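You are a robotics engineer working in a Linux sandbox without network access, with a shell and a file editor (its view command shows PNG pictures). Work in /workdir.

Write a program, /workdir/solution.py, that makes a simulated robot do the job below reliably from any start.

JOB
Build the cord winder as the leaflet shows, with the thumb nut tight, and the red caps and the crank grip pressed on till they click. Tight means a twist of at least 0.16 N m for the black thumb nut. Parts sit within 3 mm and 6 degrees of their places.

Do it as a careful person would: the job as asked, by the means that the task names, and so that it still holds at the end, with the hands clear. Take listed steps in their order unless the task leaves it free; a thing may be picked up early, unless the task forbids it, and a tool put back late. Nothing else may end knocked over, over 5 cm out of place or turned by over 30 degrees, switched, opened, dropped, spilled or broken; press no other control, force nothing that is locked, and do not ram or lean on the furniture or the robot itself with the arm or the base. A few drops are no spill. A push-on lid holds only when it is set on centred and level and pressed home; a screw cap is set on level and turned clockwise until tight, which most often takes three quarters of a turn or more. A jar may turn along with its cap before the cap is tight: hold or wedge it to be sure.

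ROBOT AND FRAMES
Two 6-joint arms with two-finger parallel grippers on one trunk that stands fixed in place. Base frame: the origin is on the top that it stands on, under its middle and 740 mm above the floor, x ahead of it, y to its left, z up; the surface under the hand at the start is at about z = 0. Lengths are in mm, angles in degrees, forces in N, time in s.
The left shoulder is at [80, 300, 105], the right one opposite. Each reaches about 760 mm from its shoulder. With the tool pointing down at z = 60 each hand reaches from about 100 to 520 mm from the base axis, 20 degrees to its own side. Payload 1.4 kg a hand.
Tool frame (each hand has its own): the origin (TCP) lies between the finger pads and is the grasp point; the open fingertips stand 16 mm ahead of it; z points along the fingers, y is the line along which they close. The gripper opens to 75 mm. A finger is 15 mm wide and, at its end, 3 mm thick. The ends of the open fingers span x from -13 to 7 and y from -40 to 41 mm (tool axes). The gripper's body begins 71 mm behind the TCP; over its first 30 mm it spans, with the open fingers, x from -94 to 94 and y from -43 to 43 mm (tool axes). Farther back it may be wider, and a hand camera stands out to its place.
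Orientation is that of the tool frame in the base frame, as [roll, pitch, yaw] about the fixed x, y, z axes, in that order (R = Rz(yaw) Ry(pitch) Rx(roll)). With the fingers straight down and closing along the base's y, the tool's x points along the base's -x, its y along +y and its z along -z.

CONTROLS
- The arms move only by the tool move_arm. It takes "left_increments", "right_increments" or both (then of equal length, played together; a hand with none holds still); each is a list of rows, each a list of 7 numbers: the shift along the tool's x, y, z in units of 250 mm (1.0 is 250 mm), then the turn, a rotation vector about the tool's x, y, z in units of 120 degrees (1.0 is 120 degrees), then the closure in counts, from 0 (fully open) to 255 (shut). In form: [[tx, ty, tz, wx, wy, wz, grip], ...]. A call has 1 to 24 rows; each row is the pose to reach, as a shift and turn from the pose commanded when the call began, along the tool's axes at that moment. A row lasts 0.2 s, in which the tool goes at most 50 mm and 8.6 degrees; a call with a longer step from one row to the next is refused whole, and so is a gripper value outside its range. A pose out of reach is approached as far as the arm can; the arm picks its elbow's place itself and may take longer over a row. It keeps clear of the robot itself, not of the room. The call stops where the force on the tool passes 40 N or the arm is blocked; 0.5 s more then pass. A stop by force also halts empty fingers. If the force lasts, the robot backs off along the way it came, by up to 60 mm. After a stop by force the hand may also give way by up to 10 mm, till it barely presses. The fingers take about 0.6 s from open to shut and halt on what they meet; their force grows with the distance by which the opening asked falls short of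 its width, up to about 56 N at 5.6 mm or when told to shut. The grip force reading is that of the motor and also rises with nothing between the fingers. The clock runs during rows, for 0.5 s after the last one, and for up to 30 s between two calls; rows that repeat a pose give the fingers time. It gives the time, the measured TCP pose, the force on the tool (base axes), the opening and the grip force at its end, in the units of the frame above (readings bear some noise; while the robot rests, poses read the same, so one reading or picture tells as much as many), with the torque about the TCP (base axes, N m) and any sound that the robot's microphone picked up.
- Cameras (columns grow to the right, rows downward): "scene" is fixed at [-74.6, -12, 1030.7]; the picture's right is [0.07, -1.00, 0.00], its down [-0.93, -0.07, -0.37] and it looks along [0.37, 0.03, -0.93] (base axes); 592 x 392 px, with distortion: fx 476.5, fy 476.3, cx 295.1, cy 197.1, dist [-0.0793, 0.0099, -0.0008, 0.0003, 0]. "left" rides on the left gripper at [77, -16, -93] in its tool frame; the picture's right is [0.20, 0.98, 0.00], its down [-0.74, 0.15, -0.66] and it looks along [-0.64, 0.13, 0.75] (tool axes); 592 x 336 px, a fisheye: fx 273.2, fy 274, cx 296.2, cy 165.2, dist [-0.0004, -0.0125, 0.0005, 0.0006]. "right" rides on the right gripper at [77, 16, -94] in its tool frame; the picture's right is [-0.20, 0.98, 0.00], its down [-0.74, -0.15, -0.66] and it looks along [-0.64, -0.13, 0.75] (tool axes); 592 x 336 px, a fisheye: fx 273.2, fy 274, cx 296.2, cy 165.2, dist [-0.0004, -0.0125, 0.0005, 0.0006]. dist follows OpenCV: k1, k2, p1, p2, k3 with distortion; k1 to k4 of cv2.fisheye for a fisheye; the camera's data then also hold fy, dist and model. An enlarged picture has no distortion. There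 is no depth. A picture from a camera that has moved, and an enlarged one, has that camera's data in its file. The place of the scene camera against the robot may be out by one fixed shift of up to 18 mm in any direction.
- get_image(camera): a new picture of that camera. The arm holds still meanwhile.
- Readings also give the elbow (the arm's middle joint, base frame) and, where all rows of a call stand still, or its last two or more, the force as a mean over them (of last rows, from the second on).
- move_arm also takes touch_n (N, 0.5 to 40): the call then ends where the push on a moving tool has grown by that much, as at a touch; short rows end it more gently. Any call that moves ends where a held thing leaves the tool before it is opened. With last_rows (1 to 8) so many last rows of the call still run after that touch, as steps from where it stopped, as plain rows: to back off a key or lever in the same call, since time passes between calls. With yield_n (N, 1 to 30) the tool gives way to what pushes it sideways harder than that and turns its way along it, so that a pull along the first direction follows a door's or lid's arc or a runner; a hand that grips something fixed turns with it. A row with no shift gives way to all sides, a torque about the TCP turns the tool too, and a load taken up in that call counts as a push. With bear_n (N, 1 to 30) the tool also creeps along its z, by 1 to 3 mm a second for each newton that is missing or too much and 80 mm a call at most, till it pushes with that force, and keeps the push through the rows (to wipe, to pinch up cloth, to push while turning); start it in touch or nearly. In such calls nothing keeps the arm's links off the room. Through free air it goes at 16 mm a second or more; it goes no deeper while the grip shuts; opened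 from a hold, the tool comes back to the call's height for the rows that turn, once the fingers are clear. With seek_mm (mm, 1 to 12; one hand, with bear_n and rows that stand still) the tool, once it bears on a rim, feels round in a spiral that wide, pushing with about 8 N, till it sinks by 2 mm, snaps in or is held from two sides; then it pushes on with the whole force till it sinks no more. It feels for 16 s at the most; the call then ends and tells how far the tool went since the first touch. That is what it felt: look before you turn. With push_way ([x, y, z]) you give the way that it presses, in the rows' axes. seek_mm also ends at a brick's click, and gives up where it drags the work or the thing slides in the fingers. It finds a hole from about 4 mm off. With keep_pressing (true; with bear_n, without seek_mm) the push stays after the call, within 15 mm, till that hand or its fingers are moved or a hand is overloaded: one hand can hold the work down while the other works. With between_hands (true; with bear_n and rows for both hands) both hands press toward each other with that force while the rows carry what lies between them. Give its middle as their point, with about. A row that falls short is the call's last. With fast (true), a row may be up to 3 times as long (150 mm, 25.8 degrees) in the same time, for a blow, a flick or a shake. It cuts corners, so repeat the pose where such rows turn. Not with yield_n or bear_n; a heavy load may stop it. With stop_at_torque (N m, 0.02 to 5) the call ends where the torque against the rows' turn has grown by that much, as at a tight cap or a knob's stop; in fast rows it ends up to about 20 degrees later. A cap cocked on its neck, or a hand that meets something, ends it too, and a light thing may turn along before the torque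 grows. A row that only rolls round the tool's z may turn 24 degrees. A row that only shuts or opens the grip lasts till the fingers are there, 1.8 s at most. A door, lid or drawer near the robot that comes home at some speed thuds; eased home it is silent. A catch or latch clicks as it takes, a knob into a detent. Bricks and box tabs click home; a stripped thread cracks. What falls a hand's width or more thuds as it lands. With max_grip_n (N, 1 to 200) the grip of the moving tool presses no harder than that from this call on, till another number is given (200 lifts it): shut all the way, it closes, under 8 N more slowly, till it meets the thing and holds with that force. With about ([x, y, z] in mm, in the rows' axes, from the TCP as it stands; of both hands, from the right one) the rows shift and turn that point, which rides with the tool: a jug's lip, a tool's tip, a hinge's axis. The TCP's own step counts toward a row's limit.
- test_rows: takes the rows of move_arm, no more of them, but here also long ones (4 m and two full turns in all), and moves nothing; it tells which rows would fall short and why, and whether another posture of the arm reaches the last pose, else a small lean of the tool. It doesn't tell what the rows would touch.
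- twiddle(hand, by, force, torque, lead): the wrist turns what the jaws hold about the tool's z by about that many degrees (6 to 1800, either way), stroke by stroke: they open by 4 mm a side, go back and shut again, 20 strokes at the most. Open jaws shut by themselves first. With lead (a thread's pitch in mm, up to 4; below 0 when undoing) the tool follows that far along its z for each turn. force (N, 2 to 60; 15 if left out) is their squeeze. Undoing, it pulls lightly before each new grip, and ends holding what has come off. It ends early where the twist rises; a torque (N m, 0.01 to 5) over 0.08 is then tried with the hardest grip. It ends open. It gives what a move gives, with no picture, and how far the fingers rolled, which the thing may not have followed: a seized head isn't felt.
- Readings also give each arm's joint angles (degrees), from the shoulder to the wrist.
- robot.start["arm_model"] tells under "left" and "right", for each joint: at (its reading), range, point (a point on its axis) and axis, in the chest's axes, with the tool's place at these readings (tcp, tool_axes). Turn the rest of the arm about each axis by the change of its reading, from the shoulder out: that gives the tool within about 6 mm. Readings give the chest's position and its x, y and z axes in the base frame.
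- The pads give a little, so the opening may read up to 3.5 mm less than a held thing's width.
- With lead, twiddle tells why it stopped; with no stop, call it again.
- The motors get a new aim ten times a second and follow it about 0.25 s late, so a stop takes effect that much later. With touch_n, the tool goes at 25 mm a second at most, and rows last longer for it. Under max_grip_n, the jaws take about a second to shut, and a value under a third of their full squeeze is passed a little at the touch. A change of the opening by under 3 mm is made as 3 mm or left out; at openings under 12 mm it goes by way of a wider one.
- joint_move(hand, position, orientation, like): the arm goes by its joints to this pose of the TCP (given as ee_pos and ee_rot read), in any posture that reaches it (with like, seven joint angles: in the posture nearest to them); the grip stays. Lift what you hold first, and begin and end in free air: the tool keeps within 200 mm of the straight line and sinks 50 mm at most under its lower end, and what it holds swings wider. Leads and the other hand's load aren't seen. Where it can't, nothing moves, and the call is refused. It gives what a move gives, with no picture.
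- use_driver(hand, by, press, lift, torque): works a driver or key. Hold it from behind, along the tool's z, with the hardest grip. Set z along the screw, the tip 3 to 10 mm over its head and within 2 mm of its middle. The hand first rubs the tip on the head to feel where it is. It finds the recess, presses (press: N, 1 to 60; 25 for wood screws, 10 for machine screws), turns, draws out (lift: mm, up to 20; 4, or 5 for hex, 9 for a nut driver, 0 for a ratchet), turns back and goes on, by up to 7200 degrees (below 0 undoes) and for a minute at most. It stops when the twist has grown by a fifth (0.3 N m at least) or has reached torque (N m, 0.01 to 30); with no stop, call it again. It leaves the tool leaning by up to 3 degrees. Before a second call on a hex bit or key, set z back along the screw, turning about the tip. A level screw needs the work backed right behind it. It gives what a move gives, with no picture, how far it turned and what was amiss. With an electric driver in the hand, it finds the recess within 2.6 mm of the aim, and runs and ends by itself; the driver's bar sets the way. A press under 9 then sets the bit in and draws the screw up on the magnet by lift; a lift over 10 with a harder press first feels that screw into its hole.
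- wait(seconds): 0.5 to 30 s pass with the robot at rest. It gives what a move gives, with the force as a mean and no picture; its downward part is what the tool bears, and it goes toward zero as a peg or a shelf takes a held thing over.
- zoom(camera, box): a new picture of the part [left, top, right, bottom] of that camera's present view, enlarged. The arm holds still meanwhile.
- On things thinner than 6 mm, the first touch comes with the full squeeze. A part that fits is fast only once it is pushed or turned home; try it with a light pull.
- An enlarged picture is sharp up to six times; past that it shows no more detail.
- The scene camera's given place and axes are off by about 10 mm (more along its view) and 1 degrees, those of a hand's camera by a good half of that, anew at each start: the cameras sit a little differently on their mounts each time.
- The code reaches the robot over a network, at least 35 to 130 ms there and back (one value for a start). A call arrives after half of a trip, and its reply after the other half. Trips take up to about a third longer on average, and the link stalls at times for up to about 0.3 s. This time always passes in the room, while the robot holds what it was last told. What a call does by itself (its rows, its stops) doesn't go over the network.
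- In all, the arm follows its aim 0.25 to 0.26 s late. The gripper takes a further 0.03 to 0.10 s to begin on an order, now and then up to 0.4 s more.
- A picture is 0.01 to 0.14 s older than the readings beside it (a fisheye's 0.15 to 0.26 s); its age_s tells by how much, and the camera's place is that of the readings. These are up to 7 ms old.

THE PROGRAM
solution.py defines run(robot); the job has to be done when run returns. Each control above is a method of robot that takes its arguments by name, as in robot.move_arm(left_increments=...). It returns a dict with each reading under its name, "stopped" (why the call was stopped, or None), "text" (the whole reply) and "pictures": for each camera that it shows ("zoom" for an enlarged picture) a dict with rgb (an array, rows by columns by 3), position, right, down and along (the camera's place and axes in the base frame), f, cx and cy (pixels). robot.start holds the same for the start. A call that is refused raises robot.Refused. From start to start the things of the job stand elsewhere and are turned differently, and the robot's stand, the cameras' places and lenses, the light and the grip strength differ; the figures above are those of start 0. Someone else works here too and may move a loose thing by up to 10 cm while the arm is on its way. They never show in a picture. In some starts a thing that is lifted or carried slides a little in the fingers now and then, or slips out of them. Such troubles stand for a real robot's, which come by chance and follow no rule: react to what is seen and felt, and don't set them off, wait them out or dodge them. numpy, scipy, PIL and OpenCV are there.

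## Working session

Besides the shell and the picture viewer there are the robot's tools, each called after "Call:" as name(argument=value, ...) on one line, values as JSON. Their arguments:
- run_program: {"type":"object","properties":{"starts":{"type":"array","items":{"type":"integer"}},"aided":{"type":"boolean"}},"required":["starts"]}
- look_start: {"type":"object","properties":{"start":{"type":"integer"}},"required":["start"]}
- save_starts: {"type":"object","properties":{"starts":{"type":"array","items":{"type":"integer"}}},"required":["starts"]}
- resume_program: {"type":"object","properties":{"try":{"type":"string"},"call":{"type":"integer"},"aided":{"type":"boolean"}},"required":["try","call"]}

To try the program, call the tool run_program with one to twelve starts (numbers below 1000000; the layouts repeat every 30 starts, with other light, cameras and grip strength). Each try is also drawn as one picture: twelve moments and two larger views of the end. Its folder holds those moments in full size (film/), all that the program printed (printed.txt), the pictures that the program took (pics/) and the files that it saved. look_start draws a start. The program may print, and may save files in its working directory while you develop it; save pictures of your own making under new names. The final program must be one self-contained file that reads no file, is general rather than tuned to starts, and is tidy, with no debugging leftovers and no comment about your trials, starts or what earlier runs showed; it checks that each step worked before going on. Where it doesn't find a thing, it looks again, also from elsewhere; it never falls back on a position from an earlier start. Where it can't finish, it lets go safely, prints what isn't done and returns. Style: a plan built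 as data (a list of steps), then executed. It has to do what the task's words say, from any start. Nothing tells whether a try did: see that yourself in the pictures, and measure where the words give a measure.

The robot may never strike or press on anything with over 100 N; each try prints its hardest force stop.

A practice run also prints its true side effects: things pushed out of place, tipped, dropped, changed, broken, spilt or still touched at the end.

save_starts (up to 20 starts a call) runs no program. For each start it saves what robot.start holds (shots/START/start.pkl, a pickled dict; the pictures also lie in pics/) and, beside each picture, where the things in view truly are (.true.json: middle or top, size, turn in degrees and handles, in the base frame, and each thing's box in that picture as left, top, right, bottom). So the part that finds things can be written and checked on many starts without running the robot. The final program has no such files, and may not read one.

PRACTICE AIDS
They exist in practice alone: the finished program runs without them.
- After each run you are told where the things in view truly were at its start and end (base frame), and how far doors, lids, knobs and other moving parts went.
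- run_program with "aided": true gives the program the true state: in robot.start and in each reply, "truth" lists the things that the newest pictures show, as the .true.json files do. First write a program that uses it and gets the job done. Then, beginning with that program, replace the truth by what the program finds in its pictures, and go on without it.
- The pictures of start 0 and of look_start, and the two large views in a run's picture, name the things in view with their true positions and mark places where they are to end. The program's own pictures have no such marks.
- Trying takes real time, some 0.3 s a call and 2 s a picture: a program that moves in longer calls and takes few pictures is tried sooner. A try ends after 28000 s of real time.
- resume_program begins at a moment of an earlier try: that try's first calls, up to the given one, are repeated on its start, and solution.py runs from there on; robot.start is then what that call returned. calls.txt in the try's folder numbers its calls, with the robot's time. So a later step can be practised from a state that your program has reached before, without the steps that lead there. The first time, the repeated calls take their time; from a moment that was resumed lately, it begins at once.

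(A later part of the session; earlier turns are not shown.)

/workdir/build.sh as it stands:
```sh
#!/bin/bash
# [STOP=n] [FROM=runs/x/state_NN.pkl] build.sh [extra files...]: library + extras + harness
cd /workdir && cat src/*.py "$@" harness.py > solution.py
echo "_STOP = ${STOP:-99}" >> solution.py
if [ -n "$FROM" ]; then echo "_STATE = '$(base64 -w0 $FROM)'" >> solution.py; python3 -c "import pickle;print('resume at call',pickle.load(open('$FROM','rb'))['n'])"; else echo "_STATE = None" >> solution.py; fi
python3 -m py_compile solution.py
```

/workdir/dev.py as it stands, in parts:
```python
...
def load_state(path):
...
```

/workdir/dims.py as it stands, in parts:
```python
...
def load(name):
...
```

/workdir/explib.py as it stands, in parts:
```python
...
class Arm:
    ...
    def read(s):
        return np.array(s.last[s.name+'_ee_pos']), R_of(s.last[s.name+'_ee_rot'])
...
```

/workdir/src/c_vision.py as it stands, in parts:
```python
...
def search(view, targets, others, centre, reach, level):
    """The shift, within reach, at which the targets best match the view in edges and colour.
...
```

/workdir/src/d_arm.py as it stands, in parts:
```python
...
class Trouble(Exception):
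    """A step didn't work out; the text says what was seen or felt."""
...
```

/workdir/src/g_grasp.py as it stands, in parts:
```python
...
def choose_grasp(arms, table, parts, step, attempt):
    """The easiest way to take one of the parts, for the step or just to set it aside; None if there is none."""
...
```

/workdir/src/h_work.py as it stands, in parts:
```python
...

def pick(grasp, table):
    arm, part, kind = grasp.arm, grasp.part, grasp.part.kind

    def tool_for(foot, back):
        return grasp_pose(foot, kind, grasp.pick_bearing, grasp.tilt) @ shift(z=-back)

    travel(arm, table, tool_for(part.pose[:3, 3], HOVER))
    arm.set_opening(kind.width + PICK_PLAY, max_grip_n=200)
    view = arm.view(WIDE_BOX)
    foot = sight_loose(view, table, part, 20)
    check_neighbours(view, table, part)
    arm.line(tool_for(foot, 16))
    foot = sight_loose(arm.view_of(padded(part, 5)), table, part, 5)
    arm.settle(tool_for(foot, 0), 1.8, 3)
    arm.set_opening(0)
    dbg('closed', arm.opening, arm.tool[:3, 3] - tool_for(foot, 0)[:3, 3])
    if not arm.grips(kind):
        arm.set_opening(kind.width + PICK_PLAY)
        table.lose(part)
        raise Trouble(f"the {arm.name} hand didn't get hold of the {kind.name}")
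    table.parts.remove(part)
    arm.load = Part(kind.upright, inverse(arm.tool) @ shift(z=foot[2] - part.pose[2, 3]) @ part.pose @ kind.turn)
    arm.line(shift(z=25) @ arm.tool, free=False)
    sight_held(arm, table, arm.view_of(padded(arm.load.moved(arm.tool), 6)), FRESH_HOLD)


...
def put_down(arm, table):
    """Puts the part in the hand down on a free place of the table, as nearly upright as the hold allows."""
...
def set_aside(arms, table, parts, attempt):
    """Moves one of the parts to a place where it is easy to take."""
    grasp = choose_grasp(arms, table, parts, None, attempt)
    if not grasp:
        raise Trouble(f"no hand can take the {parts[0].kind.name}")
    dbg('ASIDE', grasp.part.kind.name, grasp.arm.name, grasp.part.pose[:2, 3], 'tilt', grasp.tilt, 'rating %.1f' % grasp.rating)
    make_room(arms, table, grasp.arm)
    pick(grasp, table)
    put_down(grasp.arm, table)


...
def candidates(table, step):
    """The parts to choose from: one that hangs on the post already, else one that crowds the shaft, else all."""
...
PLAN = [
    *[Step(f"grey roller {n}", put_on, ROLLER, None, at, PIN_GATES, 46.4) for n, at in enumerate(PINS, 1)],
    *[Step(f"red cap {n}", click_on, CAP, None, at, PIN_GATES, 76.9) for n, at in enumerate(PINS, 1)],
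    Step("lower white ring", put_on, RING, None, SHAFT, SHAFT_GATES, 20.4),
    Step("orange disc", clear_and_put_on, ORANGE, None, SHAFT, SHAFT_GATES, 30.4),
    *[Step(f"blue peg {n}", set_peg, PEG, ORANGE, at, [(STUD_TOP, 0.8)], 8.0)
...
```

```bash
cd /workdir && grep -B9 -A12 'STOPPED stopped in row 4' runs/038_start98/out.txt | cut -c1-190; echo; grep -A22 'SABOTAGE white' runs/038_start106/out.txt | tail -22 | cut -c1-150; echo; grep -A22 'SABOTAGE white' runs/038_start102/out.txt | tail -22 | cut -c1-150
```

```text
[422 535] SEATED blue peg 3 q 0.85 -0.1
[422 535] SEATED blue peg 4 q 0.86 +0.6
[422 535] SEATED blue peg 5 q 0.86 +0.1
[422 535] state 12 saved at call 422
[426 535] STEP yellow disc right [ -93.23 -281.31] tilt 20 bearings -31 56 rating -1.4
[430 542] sight yellow disc [ 0.83 -0.68  1.32] merit 0.79 q 0.85
[432 544] sight yellow disc [-0.29 -0.26  1.2 ] merit 0.79 q 0.79
[434 546] closed 29.2 [-0.2  -0.07 -1.02]
[436 548] held q 0.88 change [ 0.05 -0.27 -0.09] [ 0.24 -0.22 -0.15] at [ 5.55  0.01 26.7 ] lean 0.5 w 29.2
[437 550] STOPPED stopped in row 4 (right hand): the held thing left the tool; the commanded pose is now the measured one 0.0  [ -78.58 -266.74  109.31] 
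[437 550] TROUBLE the right arm was stopped: stopped in row 4 (right hand): the held thing left the tool; the commanded pose is now the measured one 
[437 550] state 12 saved at call 437
[438 550] LOST yellow disc [ -78.58 -266.74  109.31] 
[441 553] yellow disc 0.5 [ -93. -279.    0.] [ -99.11 -279.18] 0.85 
[446 553] STEP yellow disc right [ -99.11 -279.18] tilt 27 bearings 29 55 rating -0.3
[449 556] sight yellow disc [0.13 0.13 1.48] merit 0.84 q 0.86
[451 558] sight yellow disc [-0.31  0.44 -0.16] merit 0.61 q 0.87
[453 561] closed 29.2 [ 0.19  0.37 -0.63]
[455 562] held q 0.90 change [-1.28  0.26 -0.97] [0.11 0.31 0.13] at [ 6.99  0.04 25.51] lean 0.8 w 29.2
[458 569] held q 0.89 change [ 0.02 -0.    0.07] [-0.01 -0.   -0.06] at [ 7.    0.03 25.58] lean 1.3 w 29.2
[458 569] fixture q 0.82 n 60 [-1.34  1.83  0.53] [-0.02 -0.01  0.21]
[458 569]    reel q 0.86 [-0. -0. -0.] [0.   0.   0.06] rough 0

[499 653] TRUTH []
[499 653] TROUBLE the held thing left the tool (practice) 
[499 653] state 13 saved at call 499
[500 653] LOST white ring [ 31.07  54.22 165.4 ] 
[503 656] white ring 0.15 [-87. 447.   0.] [-75.81 455.37] 0.01 
[503 656] white ring 0.14 [162.   9.   0.] [143.38 -21.61] -0.06 
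[503 656] white ring 0.13 [-90. 432.   0.] [-80.12 451.8 ] 0.01 
[503 656] white ring 0.12 [168.  33.   0.] [230.52  31.89] -0.02 
[503 656] white ring 0.12 [-99. -12.   0.] [-76.14 -26.13] -0.01 
[503 656] white ring 0.14 [39.  -8.  96.4] [95.4  17.46] 0.0 
[506 659] white ring 0.29 [-177.  -15.    0.] [-177.2   -33.16] 0.0 
[506 659] white ring 0.28 [-87. -51.   0.] [-81.11 -59.46] 0.0 
[506 659] white ring 0.24 [105. -69.   0.] [105. -69.] 0.0 
[506 659] white ring 0.23 [-102.  -45.    0.] [-79.7  -56.21] 0.0 
[506 659] white ring 0.18 [-162.  -21.    0.] [-176.03  -27.77] 0.0 
[506 659] white ring 0.17 [-183.    0.    0.] [-192.02   -6.46] 0.0 
[506 659] white ring 0.15 [-147.  -27.    0.] [-121.57  -51.68] 0.0 
[506 659] white ring 0.14 [-117.  -39.    0.] [-94.08 -33.53] 0.0 
[509 664] white ring 0.29 [-177.  -15.    0.] [-177.2   -33.16] 0.0 
[509 664] white ring 0.18 [105. -69.   0.] [ 89.18 -58.06] 0.0 
[509 664] white ring 0.18 [-162.  -21.    0.] [-176.03  -27.77] 0.0 
[509 664] white ring 0.18 [-135.  -30.    0.] [-109.55  -57.96] 0.0 

[477 594] TRUTH [('white ring', array([ 55.,  74., 103.]), 8)]
[477 594] TROUBLE the held thing left the tool (practice) 
[477 594] state 13 saved at call 477
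[478 594] LOST white ring [ 47.11  78.13 165.48] 
[481 597] white ring 0.24 [-75. 141.   0.] [-60.82 119.63] -0.03 
[484 600] white ring 0.14 [-75. 141.   0.] [-45.63 122.7 ] 0.0 
[487 604] white ring 0.2 [  96. -264.    0.] [  97.97 -266.44] 0.01 
[487 604] white ring 0.14 [  93. -279.    0.] [  85.18 -249.59] 0.0 
[487 604] white ring 0.13 [ 108. -276.    0.] [  84.15 -251.2 ] 0.0 
[487 604] white ring 0.22 [42.  -5.  96.4] [ 58.16 -14.92] 0.0 
[490 608] white ring 0.19 [  96. -264.    0.] [  64.58 -240.98] 0.0 
[490 608] white ring 0.14 [  93. -279.    0.] [  85.18 -249.59] 0.0 
[490 608] white ring 0.13 [ 108. -276.    0.] [  84.15 -251.2 ] 0.0 
[490 608] white ring 0.25 [39.  -8.  96.4] [ 58.1 -14.8] 0.0 
[490 608] white ring 0.18 [48.  67.  96.4] [57.93 68.9 ] 0.4 
[490 608] STEP upper white ring left [57.93 68.9 ] tilt 27 bearings -23 -30 rating 0.0
[493 612] sight white ring [ 0.72  2.88 -0.09] merit 0.04 q 0.49
[495 614] sight white ring False merit 0.00 q 0.42
[495 614] TROUBLE the white ring isn't where it was 
[495 614] state 13 saved at call 495
[498 618] white ring 0.29 [60.  67.  96.4] [56.74 73.13] 0.16 
[501 621] white ring 0.25 [60.  67.  96.4] [56.74 73.13] 0.16 
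```

```bash
cd /workdir && python3 -c "
from PIL import Image; import glob
print(sorted(glob.glob('runs/038_start104/film/*')))
a=Image.open('start0/pics/000_scene.png'); print(a.size)
"
```

```text
['runs/038_start104/film/00_0s.png', 'runs/038_start104/film/01_52s.png', 'runs/038_start104/film/02_105s.png', 'runs/038_start104/film/03_187s.png', 'runs/038_start104/film/04_263s.png', 'runs/038_start104/film/05_412s.png', 'runs/038_start104/film/06_568s.png', 'runs/038_start104/film/07_639s.png', 'runs/038_start104/film/08_793s.png', 'runs/038_start104/film/09_1028s.png', 'runs/038_start104/film/10_1269s.png', 'runs/038_start104/film/11_1557s.png']
(592, 392)
```

```bash
cd /workdir && python3 - <<'E'
p='src/h_work.py'; s=open(p).read()
s=s.replace('''    """Moves one of the parts to a place where it is easy to take."""
    grasp = choose_grasp(arms, table, parts, None, attempt)
    if not grasp:
''','''    """Moves one of the parts to a place where it is easy to take, or else a part that is in the way."""
    beside = [other for other in table.parts if not other.fitted and other not in parts
              and any(math.dist(other.middle, part.middle) < other.kind.radius + 60 for part in parts)]
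    grasp = choose_grasp(arms, table, parts, None, attempt) or choose_grasp(arms, table, beside, None, attempt)
    if not grasp:
''')
s=s.replace('''    pick(grasp, table)
    put_down(grasp.arm, table)
''','''    pick(grasp, table)
    put_down(grasp.arm, table)
    if grasp.part in beside:
        raise Trouble(f"the {grasp.part.kind.name} was in the way")
''')
open(p,'w').write(s)
E
cat > t28.py <<'E'
exec(open('/workdir/dev.py').read())
for run,k in (('038_start96',3),('037_start94',1),('037_start99',1)):
    arms,table=load_state(f'runs/{run}/state_{k:02d}.pkl'); step=PLAN[k]
    for n in range(4):
        parts=candidates(table,step)
        beside=[o for o in table.parts if not o.fitted and o not in parts and any(math.dist(o.middle,p.middle)<o.kind.radius+60 for p in parts)]
        t=time.time(); g=choose_grasp(arms,table,parts,None,n) or choose_grasp(arms,table,beside,None,n)
        print(run,[b.kind.name for b in beside],g and (g.part.kind.name,g.tilt,g.pick_bearing,round(g.rating,1)),'%.0fs'%(time.time()-t))
        if not g or g.part in parts: break
        table.parts.remove(g.part)
E
python3 t28.py
```

```text
038_start96 ['green crank grip'] ('green crank grip', 20, np.float64(-52.05847777989486), np.float64(-2.4)) 0s
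038_start96 [] ('red cap', 45, np.float64(40.49986541585278), np.float64(-4.6)) 0s
037_start94 ['green crank grip', 'black thumb nut'] ('black thumb nut', 20, np.float64(6.2866387052273005), np.float64(-0.2)) 2s
037_start94 ['green crank grip'] ('green crank grip', 27, np.float64(-44.07233349746014), np.float64(-11.1)) 2s
037_start94 [] ('grey roller', 45, np.float64(57.27695139296982), np.float64(-1.9)) 0s
037_start99 [] None 0s
```

```bash
cd /workdir && ./build.sh && mkdir -p old/src_v7 && cp src/*.py old/src_v7/ && cat > chk.py <<'E'
# chk.py run: the troubles that each try of a run logged
import glob,sys,re
for d in sorted(glob.glob(f'/workdir/runs/{sys.argv[1]}_*')):
    L=open(d+'/out.txt').read().splitlines()
    print(d.split('/')[-1],'blocked',sum('BLOCKED' in l for l in L),'rivals',sum(' rival ' in l for l in L),'slid',sum('slid?' in l for l in L),L[-1][-30:])
    for l in L:
        if re.search('TROUBLE|LOST|ASIDE|thud| rival |STOPPED(?!.*torque)',l): print('   ',l[:170])
E
```

```text
(no output)
```

Call:
run_program(starts=[120,121,122,123,124,125,126,127,128])

```text
start 120: the program ran to its end; ended at 938 s after 603 calls; force stops 0; side effects: none; picture: runs/039_start120/film.png
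truly, at the start (base frame, mm): orange disc middle [220.0, 218.0, 16.0], turned -95.0 degrees; yellow disc middle [274.0, -310.0, 14.0], turned -92.0 degrees; white ring middle [504.0, 40.0, 5.0], turned -77.0 degrees; white ring middle [461.0, -28.0, 5.0], turned -55.0 degrees; blue peg middle [336.0, 276.0, 31.0], turned -78.0 degrees; blue peg middle [398.0, 213.0, 31.0], turned -121.0 degrees; blue peg middle [463.0, 133.0, 31.0], turned -80.0 degrees; blue peg middle [529.0, 298.0, 31.0], turned -121.0 degrees; blue peg middle [468.0, 241.0, 31.0], turned -53.0 degrees; blue peg middle [410.0, 148.0, 31.0], turned -58.0 degrees; grey roller middle [446.0, -265.0, 15.0], turned -83.0 degrees; grey roller middle [469.0, -324.0, 15.0], turned -93.0 degrees; black thumb nut middle [450.0, -116.0, 9.0], turned -111.0 degrees; green crank grip middle [506.0, -93.0, 20.0], turned -108.0 degrees; red cap middle [415.0, -338.0, 8.0], turned -60.0 degrees; leaflet middle [663.0, -41.0, 133.0], turned -91.0 degrees
truly, at the end (base frame, mm): orange disc middle [333.0, -5.0, 46.0], turned -89.0 degrees; yellow disc middle [333.0, -5.0, 102.0], turned -29.0 degrees; white ring middle [333.0, -5.0, 121.0], turned -96.0 degrees; white ring middle [333.0, -5.0, 25.0], turned -42.0 degrees; blue peg middle [378.0, -30.0, 69.0], turned -78.0 degrees; blue peg middle [334.0, -57.0, 69.0], turned -168.0 degrees; blue peg middle [333.0, 48.0, 69.0], turned -72.0 degrees; blue peg middle [288.0, 21.0, 69.0], turned 146.0 degrees; blue peg middle [289.0, -31.0, 69.0], turned -92.0 degrees; blue peg middle [378.0, 22.0, 69.0], turned -106.0 degrees; grey roller middle [354.0, -145.0, 61.0], turned -60.0 degrees; grey roller middle [312.0, -145.0, 61.0], turned -77.0 degrees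; black thumb nut middle [333.0, -5.0, 136.0], turned -115.0 degrees; green crank grip middle [304.0, -57.0, 116.0], turned -78.0 degrees; red cap middle [354.0, -145.0, 85.0], turned -26.0 degrees; red cap middle [312.0, -145.0, 85.0], turned -88.0 degrees
The cord winder is built.

start 121: the program ran to its end; ended at 882 s after 571 calls; force stops 0; side effects: none; picture: runs/039_start121/film.png
truly, at the start (base frame, mm): orange disc middle [265.0, 194.0, 16.0], turned -121.0 degrees; yellow disc middle [295.0, -356.0, 14.0], turned -118.0 degrees; white ring middle [453.0, 38.0, 5.0], turned -93.0 degrees; white ring middle [487.0, -32.0, 5.0], turned -94.0 degrees; blue peg middle [434.0, 299.0, 31.0], turned -120.0 degrees; blue peg middle [445.0, 181.0, 31.0], turned -87.0 degrees; blue peg middle [451.0, 97.0, 31.0], turned -126.0 degrees; blue peg middle [408.0, 223.0, 31.0], turned -111.0 degrees; blue peg middle [402.0, 137.0, 31.0], turned -61.0 degrees; blue peg middle [498.0, 124.0, 31.0], turned -111.0 degrees; grey roller middle [466.0, -229.0, 15.0], turned -112.0 degrees; grey roller middle [466.0, -291.0, 15.0], turned -100.0 degrees; black thumb nut middle [452.0, -87.0, 9.0], turned -75.0 degrees; green crank grip middle [426.0, -172.0, 20.0], turned -86.0 degrees; red cap middle [466.0, -176.0, 8.0], turned -117.0 degrees; red cap middle [525.0, -324.0, 8.0], turned -124.0 degrees
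truly, at the end (base frame, mm): orange disc middle [334.0, -5.0, 46.0], turned -150.0 degrees; yellow disc middle [333.0, -5.0, 102.0], turned -90.0 degrees; white ring middle [333.0, -5.0, 25.0], turned -87.0 degrees; white ring middle [333.0, -5.0, 121.0], turned -99.0 degrees; blue peg middle [334.0, -57.0, 69.0], turned 172.0 degrees; blue peg middle [289.0, -31.0, 69.0], turned -123.0 degrees; blue peg middle [334.0, 47.0, 69.0], turned -121.0 degrees; blue peg middle [379.0, -31.0, 69.0], turned -98.0 degrees; blue peg middle [379.0, 21.0, 69.0], turned -106.0 degrees; blue peg middle [289.0, 21.0, 69.0], turned -119.0 degrees; grey roller middle [312.0, -145.0, 61.0], turned -111.0 degrees; grey roller middle [354.0, -145.0, 61.0], turned -74.0 degrees; black thumb nut middle [333.0, -5.0, 136.0], turned -96.0 degrees; green crank grip middle [273.0, -5.0, 116.0], turned -52.0 degrees; red cap middle [354.0, -145.0, 85.0], turned -107.0 degrees; red cap middle [312.0, -145.0, 85.0], turned -90.0 degrees
The cord winder is built.

start 122: the program ran to its end; ended at 921 s after 591 calls; force stops 0; side effects: none; picture: runs/039_start122/film.png
truly, at the start (base frame, mm): orange disc middle [251.0, 225.0, 16.0], turned -124.0 degrees; yellow disc middle [229.0, -284.0, 14.0], turned -117.0 degrees; white ring middle [498.0, 31.0, 5.0], turned -93.0 degrees; white ring middle [443.0, 12.0, 5.0], turned -56.0 degrees; blue peg middle [388.0, 246.0, 31.0], turned -112.0 degrees; blue peg middle [402.0, 109.0, 31.0], turned -86.0 degrees; blue peg middle [518.0, 84.0, 31.0], turned -78.0 degrees; blue peg middle [455.0, 307.0, 31.0], turned -102.0 degrees; blue peg middle [466.0, 238.0, 31.0], turned -52.0 degrees; blue peg middle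 [404.0, 160.0, 31.0], turned -93.0 degrees; grey roller middle [382.0, -270.0, 15.0], turned -54.0 degrees; grey roller middle [400.0, -378.0, 15.0], turned -78.0 degrees; black thumb nut middle [438.0, -112.0, 9.0], turned -90.0 degrees; green crank grip middle [522.0, -39.0, 20.0], turned -66.0 degrees; red cap middle [579.0, -236.0, 8.0], turned -103.0 degrees; red cap middle [457.0, -293.0, 8.0], turned -78.0 degrees
truly, at the end (base frame, mm): orange disc middle [333.0, -4.0, 46.0], turned -149.0 degrees; yellow disc middle [333.0, -5.0, 102.0], turned -29.0 degrees; white ring middle [333.0, -5.0, 121.0], turned -100.0 degrees; white ring middle [334.0, -5.0, 25.0], turned -36.0 degrees; blue peg middle [379.0, -29.0, 69.0], turned -109.0 degrees; blue peg middle [378.0, 23.0, 69.0], turned -118.0 degrees; blue peg middle [287.0, 21.0, 69.0], turned -85.0 degrees; blue peg middle [289.0, -31.0, 69.0], turned -149.0 degrees; blue peg middle [332.0, 48.0, 69.0], turned -56.0 degrees; blue peg middle [334.0, -56.0, 69.0], turned -133.0 degrees; grey roller middle [354.0, -145.0, 61.0], turned -31.0 degrees; grey roller middle [312.0, -145.0, 61.0], turned -52.0 degrees; black thumb nut middle [333.0, -5.0, 136.0], turned -88.0 degrees; green crank grip middle [304.0, -57.0, 116.0], turned -45.0 degrees; red cap middle [312.0, -145.0, 85.0], turned -106.0 degrees; red cap middle [354.0, -145.0, 85.0], turned -50.0 degrees
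green crank grip: the green crank grip isn't where it was
The cord winder is built.

start 123: the program ran to its end; ended at 914 s after 590 calls; force stops 0; side effects: none; picture: runs/039_start123/film.png
truly, at the start (base frame, mm): orange disc middle [305.0, 232.0, 16.0], turned -71.0 degrees; yellow disc middle [264.0, -313.0, 14.0], turned -104.0 degrees; white ring middle [505.0, 41.0, 5.0], turned -77.0 degrees; white ring middle [459.0, -36.0, 5.0], turned -69.0 degrees; blue peg middle [445.0, 257.0, 31.0], turned -69.0 degrees; blue peg middle [464.0, 182.0, 31.0], turned -79.0 degrees; blue peg middle [353.0, 108.0, 31.0], turned -89.0 degrees; blue peg middle [435.0, 315.0, 31.0], turned -118.0 degrees; blue peg middle [449.0, 140.0, 31.0], turned -120.0 degrees; blue peg middle [490.0, 143.0, 31.0], turned -79.0 degrees; grey roller middle [404.0, -234.0, 15.0], turned -107.0 degrees; grey roller middle [574.0, -259.0, 15.0], turned -58.0 degrees; black thumb nut middle [489.0, -100.0, 9.0], turned -56.0 degrees; green crank grip middle [506.0, -31.0, 20.0], turned -94.0 degrees; red cap middle [451.0, -171.0, 8.0], turned -114.0 degrees; red cap middle [519.0, -336.0, 8.0], turned -86.0 degrees
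truly, at the end (base frame, mm): orange disc middle [333.0, -5.0, 46.0], turned -96.0 degrees; yellow disc middle [333.0, -5.0, 102.0], turned -36.0 degrees; white ring middle [333.0, -5.0, 121.0], turned -95.0 degrees; white ring middle [333.0, -5.0, 25.0], turned -53.0 degrees; blue peg middle [381.0, 17.0, 69.0], turned -140.0 degrees; blue peg middle [339.0, 47.0, 69.0], turned -87.0 degrees; blue peg middle [376.0, -35.0, 69.0], turned -65.0 degrees; blue peg middle [328.0, -56.0, 69.0], turned 165.0 degrees; blue peg middle [286.0, -26.0, 69.0], turned -176.0 degrees; blue peg middle [291.0, 26.0, 69.0], turned -160.0 degrees; grey roller middle [354.0, -145.0, 61.0], turned -90.0 degrees; grey roller middle [312.0, -145.0, 61.0], turned -51.0 degrees; black thumb nut middle [333.0, -5.0, 136.0], turned -53.0 degrees; green crank grip middle [298.0, -53.0, 116.0], turned -89.0 degrees; red cap middle [354.0, -145.0, 85.0], turned -105.0 degrees; red cap middle [312.0, -145.0, 85.0], turned -50.0 degrees
The cord winder is built.

start 124: the program ran to its end; ended at 923 s after 599 calls; force stops 0; side effects: none; picture: runs/039_start124/film.png
truly, at the start (base frame, mm): orange disc middle [197.0, 175.0, 16.0], turned -97.0 degrees; yellow disc middle [294.0, -293.0, 14.0], turned -108.0 degrees; white ring middle [449.0, 38.0, 5.0], turned -81.0 degrees; white ring middle [488.0, -32.0, 5.0], turned -126.0 degrees; blue peg middle [365.0, 146.0, 31.0], turned -65.0 degrees; blue peg middle [418.0, 227.0, 31.0], turned -90.0 degrees; blue peg middle [404.0, 117.0, 31.0], turned -87.0 degrees; blue peg middle [520.0, 272.0, 31.0], turned -85.0 degrees; blue peg middle [511.0, 232.0, 31.0], turned -124.0 degrees; blue peg middle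 [473.0, 156.0, 31.0], turned -58.0 degrees; grey roller middle [523.0, -128.0, 15.0], turned -54.0 degrees; grey roller middle [464.0, -265.0, 15.0], turned -77.0 degrees; black thumb nut middle [461.0, -102.0, 9.0], turned -66.0 degrees; green crank grip middle [466.0, -184.0, 20.0], turned -95.0 degrees; red cap middle [550.0, -269.0, 8.0], turned -96.0 degrees; red cap middle [555.0, -231.0, 8.0], turned -104.0 degrees
truly, at the end (base frame, mm): orange disc middle [334.0, -5.0, 46.0], turned -92.0 degrees; yellow disc middle [333.0, -5.0, 102.0], turned -91.0 degrees; white ring middle [333.0, -5.0, 25.0], turned -89.0 degrees; white ring middle [333.0, -5.0, 121.0], turned -131.0 degrees; blue peg middle [378.0, -32.0, 69.0], turned -47.0 degrees; blue peg middle [332.0, -57.0, 69.0], turned -142.0 degrees; blue peg middle [380.0, 20.0, 69.0], turned -132.0 degrees; blue peg middle [289.0, 22.0, 69.0], turned -115.0 degrees; blue peg middle [335.0, 47.0, 69.0], turned -141.0 degrees; blue peg middle [288.0, -30.0, 69.0], turned -94.0 degrees; grey roller middle [312.0, -145.0, 61.0], turned -63.0 degrees; grey roller middle [354.0, -145.0, 61.0], turned -55.0 degrees; black thumb nut middle [333.0, -5.0, 136.0], turned -76.0 degrees; green crank grip middle [273.0, -4.0, 116.0], turned -57.0 degrees; red cap middle [354.0, -145.0, 85.0], turned -72.0 degrees; red cap middle [312.0, -145.0, 85.0], turned -80.0 degrees
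The cord winder is built.

start 125: the program ran to its end; ended at 894 s after 587 calls; force stops 0; side effects: none; picture: runs/039_start125/film.png
truly, at the start (base frame, mm): orange disc middle [197.0, 149.0, 16.0], turned -118.0 degrees; yellow disc middle [225.0, -338.0, 14.0], turned -115.0 degrees; white ring middle [441.0, 75.0, 5.0], turned -109.0 degrees; white ring middle [461.0, 21.0, 5.0], turned -77.0 degrees; blue peg middle [548.0, 200.0, 31.0], turned -104.0 degrees; blue peg middle [398.0, 163.0, 31.0], turned -69.0 degrees; blue peg middle [514.0, 26.0, 31.0], turned -83.0 degrees; blue peg middle [432.0, 270.0, 31.0], turned -63.0 degrees; blue peg middle [461.0, 163.0, 31.0], turned -78.0 degrees; blue peg middle [400.0, 212.0, 31.0], turned -118.0 degrees; grey roller middle [461.0, -226.0, 15.0], turned -90.0 degrees; grey roller middle [375.0, -350.0, 15.0], turned -103.0 degrees; black thumb nut middle [474.0, -84.0, 9.0], turned -111.0 degrees; green crank grip middle [395.0, -260.0, 20.0], turned -103.0 degrees; red cap middle [540.0, -247.0, 8.0], turned -120.0 degrees; red cap middle [425.0, -392.0, 8.0], turned -53.0 degrees
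truly, at the end (base frame, mm): orange disc middle [333.0, -4.0, 46.0], turned -147.0 degrees; yellow disc middle [333.0, -5.0, 102.0], turned -27.0 degrees; white ring middle [333.0, -5.0, 121.0], turned -126.0 degrees; white ring middle [333.0, -5.0, 25.0], turned -107.0 degrees; blue peg middle [331.0, 48.0, 69.0], turned -117.0 degrees; blue peg middle [336.0, -56.0, 69.0], turned -106.0 degrees; blue peg middle [287.0, 19.0, 69.0], turned -83.0 degrees; blue peg middle [377.0, 24.0, 69.0], turned -128.0 degrees; blue peg middle [290.0, -33.0, 69.0], turned -113.0 degrees; blue peg middle [380.0, -28.0, 69.0], turned -108.0 degrees; grey roller middle [312.0, -145.0, 61.0], turned -78.0 degrees; grey roller middle [354.0, -145.0, 61.0], turned -68.0 degrees; black thumb nut middle [333.0, -5.0, 136.0], turned -115.0 degrees; green crank grip middle [306.0, -58.0, 116.0], turned -68.0 degrees; red cap middle [312.0, -145.0, 85.0], turned -96.0 degrees; red cap middle [354.0, -145.0, 85.0], turned -14.0 degrees
The cord winder is built.

start 126: the program ran to its end; ended at 959 s after 603 calls; force stops 0; side effects: none; picture: runs/039_start126/film.png
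truly, at the start (base frame, mm): orange disc middle [276.0, 236.0, 16.0], turned -72.0 degrees; yellow disc middle [312.0, -354.0, 14.0], turned -82.0 degrees; white ring middle [475.0, 44.0, 5.0], turned -81.0 degrees; white ring middle [492.0, -15.0, 5.0], turned -76.0 degrees; blue peg middle [436.0, 245.0, 31.0], turned -95.0 degrees; blue peg middle [412.0, 202.0, 31.0], turned -74.0 degrees; blue peg middle [374.0, 106.0, 31.0], turned -116.0 degrees; blue peg middle [402.0, 330.0, 31.0], turned -100.0 degrees; blue peg middle [469.0, 127.0, 31.0], turned -84.0 degrees; blue peg middle [514.0, 92.0, 31.0], turned -69.0 degrees; grey roller middle [443.0, -234.0, 15.0], turned -109.0 degrees; grey roller middle [573.0, -203.0, 15.0], turned -66.0 degrees; black thumb nut middle [466.0, -84.0, 9.0], turned -121.0 degrees; green crank grip middle [454.0, -176.0, 20.0], turned -117.0 degrees; red cap middle [443.0, -325.0, 8.0], turned -76.0 degrees; red cap middle [511.0, -226.0, 8.0], turned -68.0 degrees
truly, at the end (base frame, mm): orange disc middle [333.0, -4.0, 46.0], turned -88.0 degrees; yellow disc middle [333.0, -5.0, 102.0], turned -28.0 degrees; white ring middle [333.0, -5.0, 25.0], turned -95.0 degrees; white ring middle [333.0, -5.0, 121.0], turned -72.0 degrees; blue peg middle [289.0, -32.0, 69.0], turned -132.0 degrees; blue peg middle [377.0, 23.0, 69.0], turned -131.0 degrees; blue peg middle [335.0, -56.0, 69.0], turned -144.0 degrees; blue peg middle [379.0, -28.0, 69.0], turned -109.0 degrees; blue peg middle [331.0, 48.0, 69.0], turned -73.0 degrees; blue peg middle [287.0, 20.0, 69.0], turned -132.0 degrees; grey roller middle [354.0, -145.0, 61.0], turned -88.0 degrees; grey roller middle [312.0, -145.0, 61.0], turned -83.0 degrees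; black thumb nut middle [333.0, -5.0, 136.0], turned -131.0 degrees; green crank grip middle [305.0, -58.0, 116.0], turned -88.0 degrees; red cap middle [354.0, -145.0, 85.0], turned -43.0 degrees; red cap middle [312.0, -145.0, 85.0], turned -45.0 degrees
grey roller 1: the grey roller isn't where it was
The cord winder is built.

start 127: the program ran to its end; ended at 899 s after 592 calls; force stops 0; side effects: none; picture: runs/039_start127/film.png
truly, at the start (base frame, mm): orange disc middle [230.0, 218.0, 16.0], turned -119.0 degrees; yellow disc middle [254.0, -323.0, 14.0], turned -57.0 degrees; white ring middle [463.0, 82.0, 5.0], turned -100.0 degrees; white ring middle [438.0, 28.0, 5.0], turned -69.0 degrees; blue peg middle [382.0, 240.0, 31.0], turned -80.0 degrees; blue peg middle [377.0, 185.0, 31.0], turned -121.0 degrees; blue peg middle [366.0, 125.0, 31.0], turned -86.0 degrees; blue peg middle [550.0, 237.0, 31.0], turned -79.0 degrees; blue peg middle [508.0, 226.0, 31.0], turned -86.0 degrees; blue peg middle [450.0, 133.0, 31.0], turned -91.0 degrees; grey roller middle [406.0, -243.0, 15.0], turned -126.0 degrees; grey roller middle [438.0, -314.0, 15.0], turned -113.0 degrees; black thumb nut middle [480.0, -76.0, 9.0], turned -100.0 degrees; green crank grip middle [464.0, -126.0, 20.0], turned -90.0 degrees; red cap middle [480.0, -244.0, 8.0], turned -58.0 degrees; red cap middle [385.0, -305.0, 8.0], turned -105.0 degrees
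truly, at the end (base frame, mm): orange disc middle [333.0, -5.0, 46.0], turned -146.0 degrees; yellow disc middle [333.0, -5.0, 102.0], turned 34.0 degrees; white ring middle [333.0, -5.0, 121.0], turned -121.0 degrees; white ring middle [333.0, -5.0, 25.0], turned -66.0 degrees; blue peg middle [379.0, -27.0, 69.0], turned -73.0 degrees; blue peg middle [336.0, -57.0, 69.0], turned -161.0 degrees; blue peg middle [375.0, 24.0, 69.0], turned -116.0 degrees; blue peg middle [286.0, 18.0, 69.0], turned -164.0 degrees; blue peg middle [329.0, 47.0, 69.0], turned -90.0 degrees; blue peg middle [289.0, -34.0, 69.0], turned -113.0 degrees; grey roller middle [354.0, -145.0, 61.0], turned -107.0 degrees; grey roller middle [312.0, -145.0, 61.0], turned -96.0 degrees; black thumb nut middle [333.0, -5.0, 136.0], turned -99.0 degrees; green crank grip middle [367.0, -54.0, 116.0], turned -95.0 degrees; red cap middle [312.0, -145.0, 85.0], turned -35.0 degrees; red cap middle [354.0, -145.0, 85.0], turned -77.0 degrees
grey roller 2: the grey roller isn't where it was
The cord winder is built.

start 128: the program ran to its end; ended at 930 s after 663 calls; force stops 0; side effects: none; picture: runs/039_start128/film.png
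truly, at the start (base frame, mm): orange disc middle [223.0, 208.0, 16.0], turned -108.0 degrees; yellow disc middle [239.0, -339.0, 14.0], turned -114.0 degrees; white ring middle [487.0, 38.0, 5.0], turned -104.0 degrees; white ring middle [432.0, 6.0, 5.0], turned -89.0 degrees; blue peg middle [362.0, 251.0, 31.0], turned -119.0 degrees; blue peg middle [431.0, 195.0, 31.0], turned -100.0 degrees; blue peg middle [450.0, 97.0, 31.0], turned -59.0 degrees; blue peg middle [434.0, 154.0, 31.0], turned -111.0 degrees; blue peg middle [490.0, 206.0, 31.0], turned -116.0 degrees; blue peg middle [517.0, 85.0, 31.0], turned -98.0 degrees; grey roller middle [464.0, -233.0, 15.0], turned -115.0 degrees; grey roller middle [388.0, -335.0, 15.0], turned -88.0 degrees; black thumb nut middle [459.0, -85.0, 9.0], turned -113.0 degrees; green crank grip middle [496.0, -177.0, 20.0], turned -64.0 degrees; red cap middle [471.0, -305.0, 8.0], turned -83.0 degrees; red cap middle [520.0, -324.0, 8.0], turned -99.0 degrees
truly, at the end (base frame, mm): orange disc middle [333.0, -5.0, 46.0], turned -153.0 degrees; yellow disc middle [333.0, -5.0, 102.0], turned -34.0 degrees; white ring middle [333.0, -5.0, 121.0], turned -122.0 degrees; white ring middle [333.0, -5.0, 25.0], turned -107.0 degrees; blue peg middle [376.0, -33.0, 69.0], turned -121.0 degrees; blue peg middle [330.0, -56.0, 69.0], turned -158.0 degrees; blue peg middle [287.0, -28.0, 69.0], turned -90.0 degrees; blue peg middle [380.0, 19.0, 69.0], turned -164.0 degrees; blue peg middle [337.0, 47.0, 69.0], turned -128.0 degrees; blue peg middle [290.0, 24.0, 69.0], turned -104.0 degrees; grey roller middle [312.0, -145.0, 61.0], turned -113.0 degrees; grey roller middle [354.0, -145.0, 61.0], turned -53.0 degrees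; black thumb nut middle [333.0, -5.0, 136.0], turned -117.0 degrees; green crank grip middle [300.0, -55.0, 116.0], turned -34.0 degrees; red cap middle [354.0, -145.0, 85.0], turned -53.0 degrees; red cap middle [312.0, -145.0, 85.0], turned -67.0 degrees
yellow disc: the yellow disc has been moved
yellow disc: the right arm can't reach there
The cord winder is built.
```

```bash
cd /workdir && python3 chk.py 039; grep -B14 -A8 "can't reach there" runs/039_start128/out.txt | cut -c1-170
```

```text
039_start120 blocked 2 rivals 0 slid 0 ] real time 1562.6492862701416
039_start121 blocked 10 rivals 0 slid 0 2] real time 1468.626870393753
039_start122 blocked 12 rivals 2 slid 5 ] real time 1548.7368352413177
    [562 875] rival 0 [176.2   29.78  -0.59] 0 0.00
    [562 875] TROUBLE the green crank grip isn't where it was 
    [570 885] rival 0 [191.93 -32.72  -1.33] 0 0.32
039_start123 blocked 7 rivals 1 slid 3 ] real time 1537.8657574653625
    [174 216] ASIDE blue peg left [ 22.71 166.86] tilt 20 rating 0.0
    [570 878] rival 0 [176.93  33.99  -3.46] 0 0.24
039_start124 blocked 7 rivals 1 slid 0 ] real time 1600.3871688842773
    [82 100] rival 0 [190.99 -67.43   1.89] 0 0.40
039_start125 blocked 8 rivals 0 slid 1 ] real time 1509.1880395412445
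039_start126 blocked 8 rivals 1 slid 2 9] real time 1598.246621131897
    [61 77] rival 0 [ 147.83 -176.84   -0.56] -0 0.01
    [61 77] TROUBLE the grey roller isn't where it was 
    [182 242] ASIDE blue peg left [ 43.76 165.08] tilt 20 rating 0.0
039_start127 blocked 6 rivals 1 slid 4 ] real time 1505.8753249645233
    [84 101] rival 0 [ 154.16 -253.34   -0.8 ] -0 0.00
    [84 101] TROUBLE the grey roller isn't where it was 
039_start128 blocked 6 rivals 0 slid 7 30] real time 1582.54882645607
    [388 492] TROUBLE the yellow disc has been moved 
    [457 508] TROUBLE the right arm can't reach there 
[380 485] SEATED blue peg 2 q 0.81 -0.1
[380 485] SEATED blue peg 3 q 0.86 -0.1
[380 485] SEATED blue peg 4 q 0.76 +0.2
[380 485] SEATED blue peg 5 q 0.86 +0.1
[380 485] state 12 saved at call 380
[384 485] STEP yellow disc right [ -92.63 -281.15] tilt 20 bearings -31 52 rating -1.4
[388 492] sight yellow disc [-29.15  40.94   0.82] merit 0.59 q 0.60
[388 492] TROUBLE the yellow disc has been moved 
[388 492] state 12 saved at call 388
[447 492] STEP yellow disc right [-121.78 -240.2 ] tilt 27 bearings -29 89 rating -2.7
[450 501] sight yellow disc [-1.48 -0.26  0.82] merit 0.73 q 0.82
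[452 503] sight yellow disc [ 0.01 -0.15  0.39] merit 0.67 q 0.80
[455 507] closed 29.3 [-0.72 -0.35 -0.6 ]
[457 508] held q 0.83 change [-1.08 -0.69 -1.22] [ 0.05 -0.23 -0.24] at [ 6.4   0.02 25.68] lean 0.6 w 29.3
[457 508] TROUBLE the right arm can't reach there 
[457 508] state 12 saved at call 457
[462 517] put down yellow disc 0 [  52.01 -279.7     2.15] lean 0.3 bearing -6 tilt 27
[464 520] STEP yellow disc right [  52.01 -279.7 ] tilt 20 bearings -26 35 rating -1.2
[467 522] sight yellow disc [0.19 0.03 1.94] merit 0.81 q 0.87
[469 524] sight yellow disc [-0.44 -1.26  1.7 ] merit 0.80 q 0.85
[471 527] closed 29.2 [ 0.38 -0.44  0.59]
[473 528] held q 0.88 change [-0.35 -0.27 -0.11] [ 0.08 -0.36 -0.3 ] at [ 6.59 -0.04 27.9 ] lean 0.9 w 29.2
[475 535] held q 0.90 change [-0.01  0.01 -0.02] [-0.   -0.01 -0.01] at [ 6.58 -0.03 27.88] lean 0.9 w 29.2
```

View /workdir/runs/039_start127/film.png

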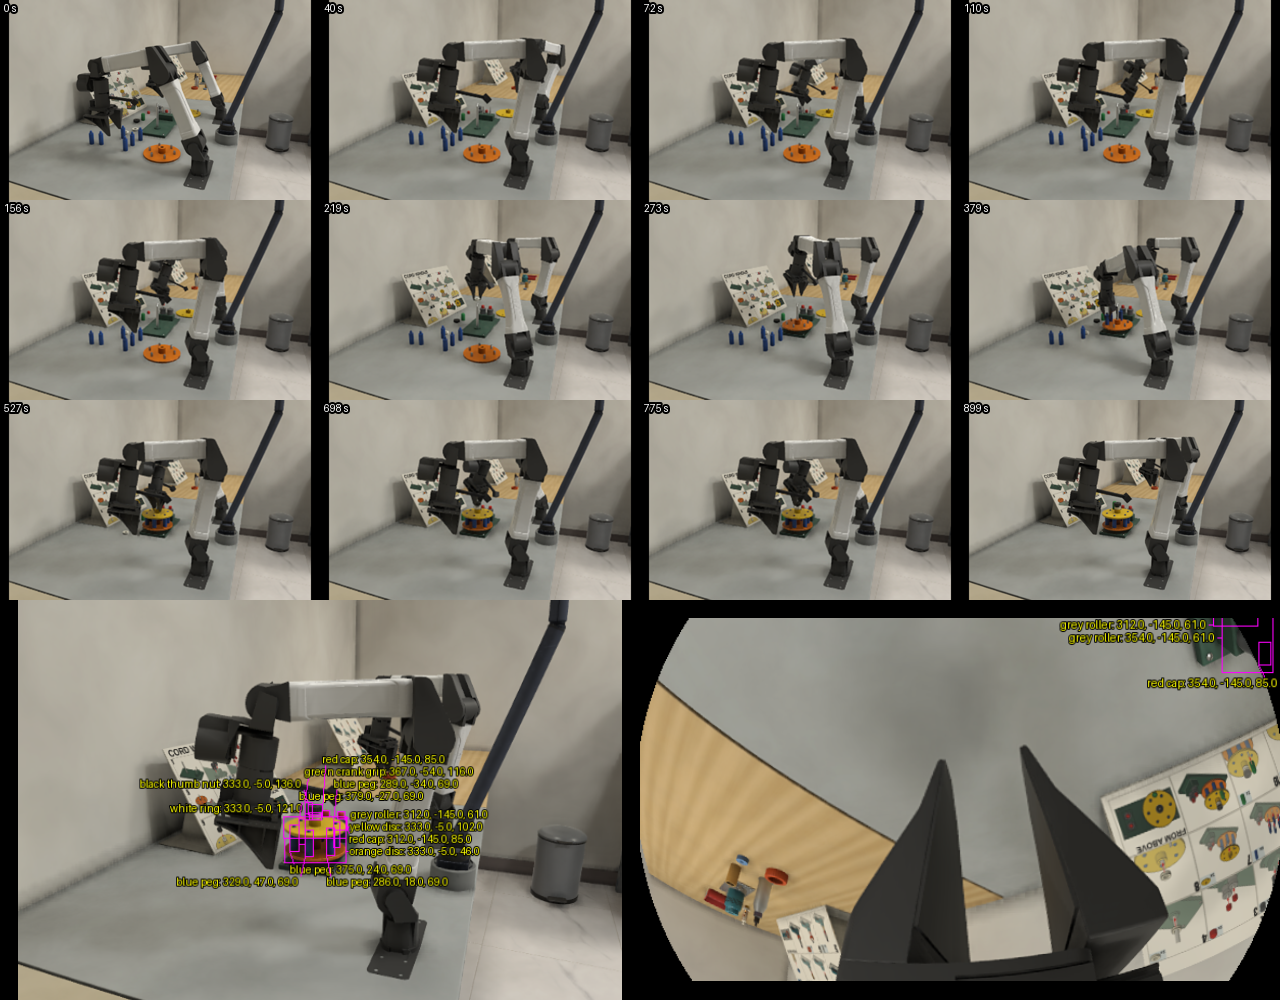

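```bash
cd /workdir && ls pics tmp | head -80; python3 - <<'E'
import json,glob
f=sorted(glob.glob('shots/0/pics/*scene*.true.json'))
print(f)
d=json.load(open(f[0])); print(json.dumps(d)[:1500])
E
```

```text
pics:

tmp:
a.png
b.png
ba_cams.pkl
bench.pkl
c0.png
c7.png
cal1.pkl
cal2.pkl
m.py
p1.py
p2.py
p3.py
picks_026_start30.pkl
picks_026_start31.pkl
picks_026_start32.pkl
picks_026_start33.pkl
picks_026_start34.pkl
picks_026_start35.pkl
picks_026_start37.pkl
picks_026_start38.pkl
picks_027_start10.pkl
picks_027_start11.pkl
picks_027_start12.pkl
picks_027_start13.pkl
picks_027_start14.pkl
picks_027_start15.pkl
picks_027_start16.pkl
picks_027_start17.pkl
picks_027_start18.pkl
picks_027_start19.pkl
v25.png
v9.png
views.pkl
['shots/0/pics/000_scene.true.json']
{"time_s": 0.0, "things": [{"name": "orange disc", "centre": [220.0, 218.0, 16.0], "size": [150.0, 150.0, 32.0], "yaw": -95.0, "tilt": 0, "foot_top_z": [0.0, 32.0], "box": [171, 220, 239, 287]}, {"name": "yellow disc", "centre": [274.0, -310.0, 14.0], "size": [150.0, 150.0, 28.0], "yaw": -92.0, "tilt": 0, "foot_top_z": [0.0, 28.0], "box": [412, 211, 472, 277]}, {"name": "white ring", "centre": [504.0, 40.0, 5.0], "size": [30.0, 30.0, 10.0], "yaw": -77.0, "tilt": 0, "foot_top_z": [0.0, 10.0], "box": [288, 136, 301, 149]}, {"name": "white ring", "centre": [461.0, -28.0, 5.0], "size": [30.0, 30.0, 10.0], "yaw": -55.0, "tilt": 0, "foot_top_z": [0.0, 10.0], "box": [316, 153, 329, 167]}, {"name": "blue peg", "centre": [336.0, 276.0, 31.0], "size": [20.0, 20.0, 62.0], "yaw": -78.0, "tilt": 0, "foot_top_z": [0.0, 62.0], "box": [178, 190, 191, 206]}, {"name": "blue peg", "centre": [398.0, 213.0, 31.0], "size": [20.0, 20.0, 62.0], "yaw": -121.0, "tilt": 0, "foot_top_z": [0.0, 62.0], "box": [210, 167, 222, 184]}, {"name": "blue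 peg", "centre": [463.0, 133.0, 31.0], "size": [20.0, 20.0, 62.0], "yaw": -80.0, "tilt": 0, "foot_top_z": [0.0, 62.0], "box": [248, 142, 259, 160]}, {"name": "blue peg", "centre": [529.0, 298.0, 31.0], "size": [20.0, 20.0, 62.0], "yaw": -121.0, "tilt": 0, "foot_top_z": [0.0, 62.0], "box": [183, 121, 187, 130]}, {"name": "blue peg", "centre": [468.0, 241.0, 31.0], "size": [20.0, 20.0, 62.0], "yaw": -53.0, "tilt": 0, "foot_top_z": [0.0, 62.0], "box": [201, 138, 214,
```

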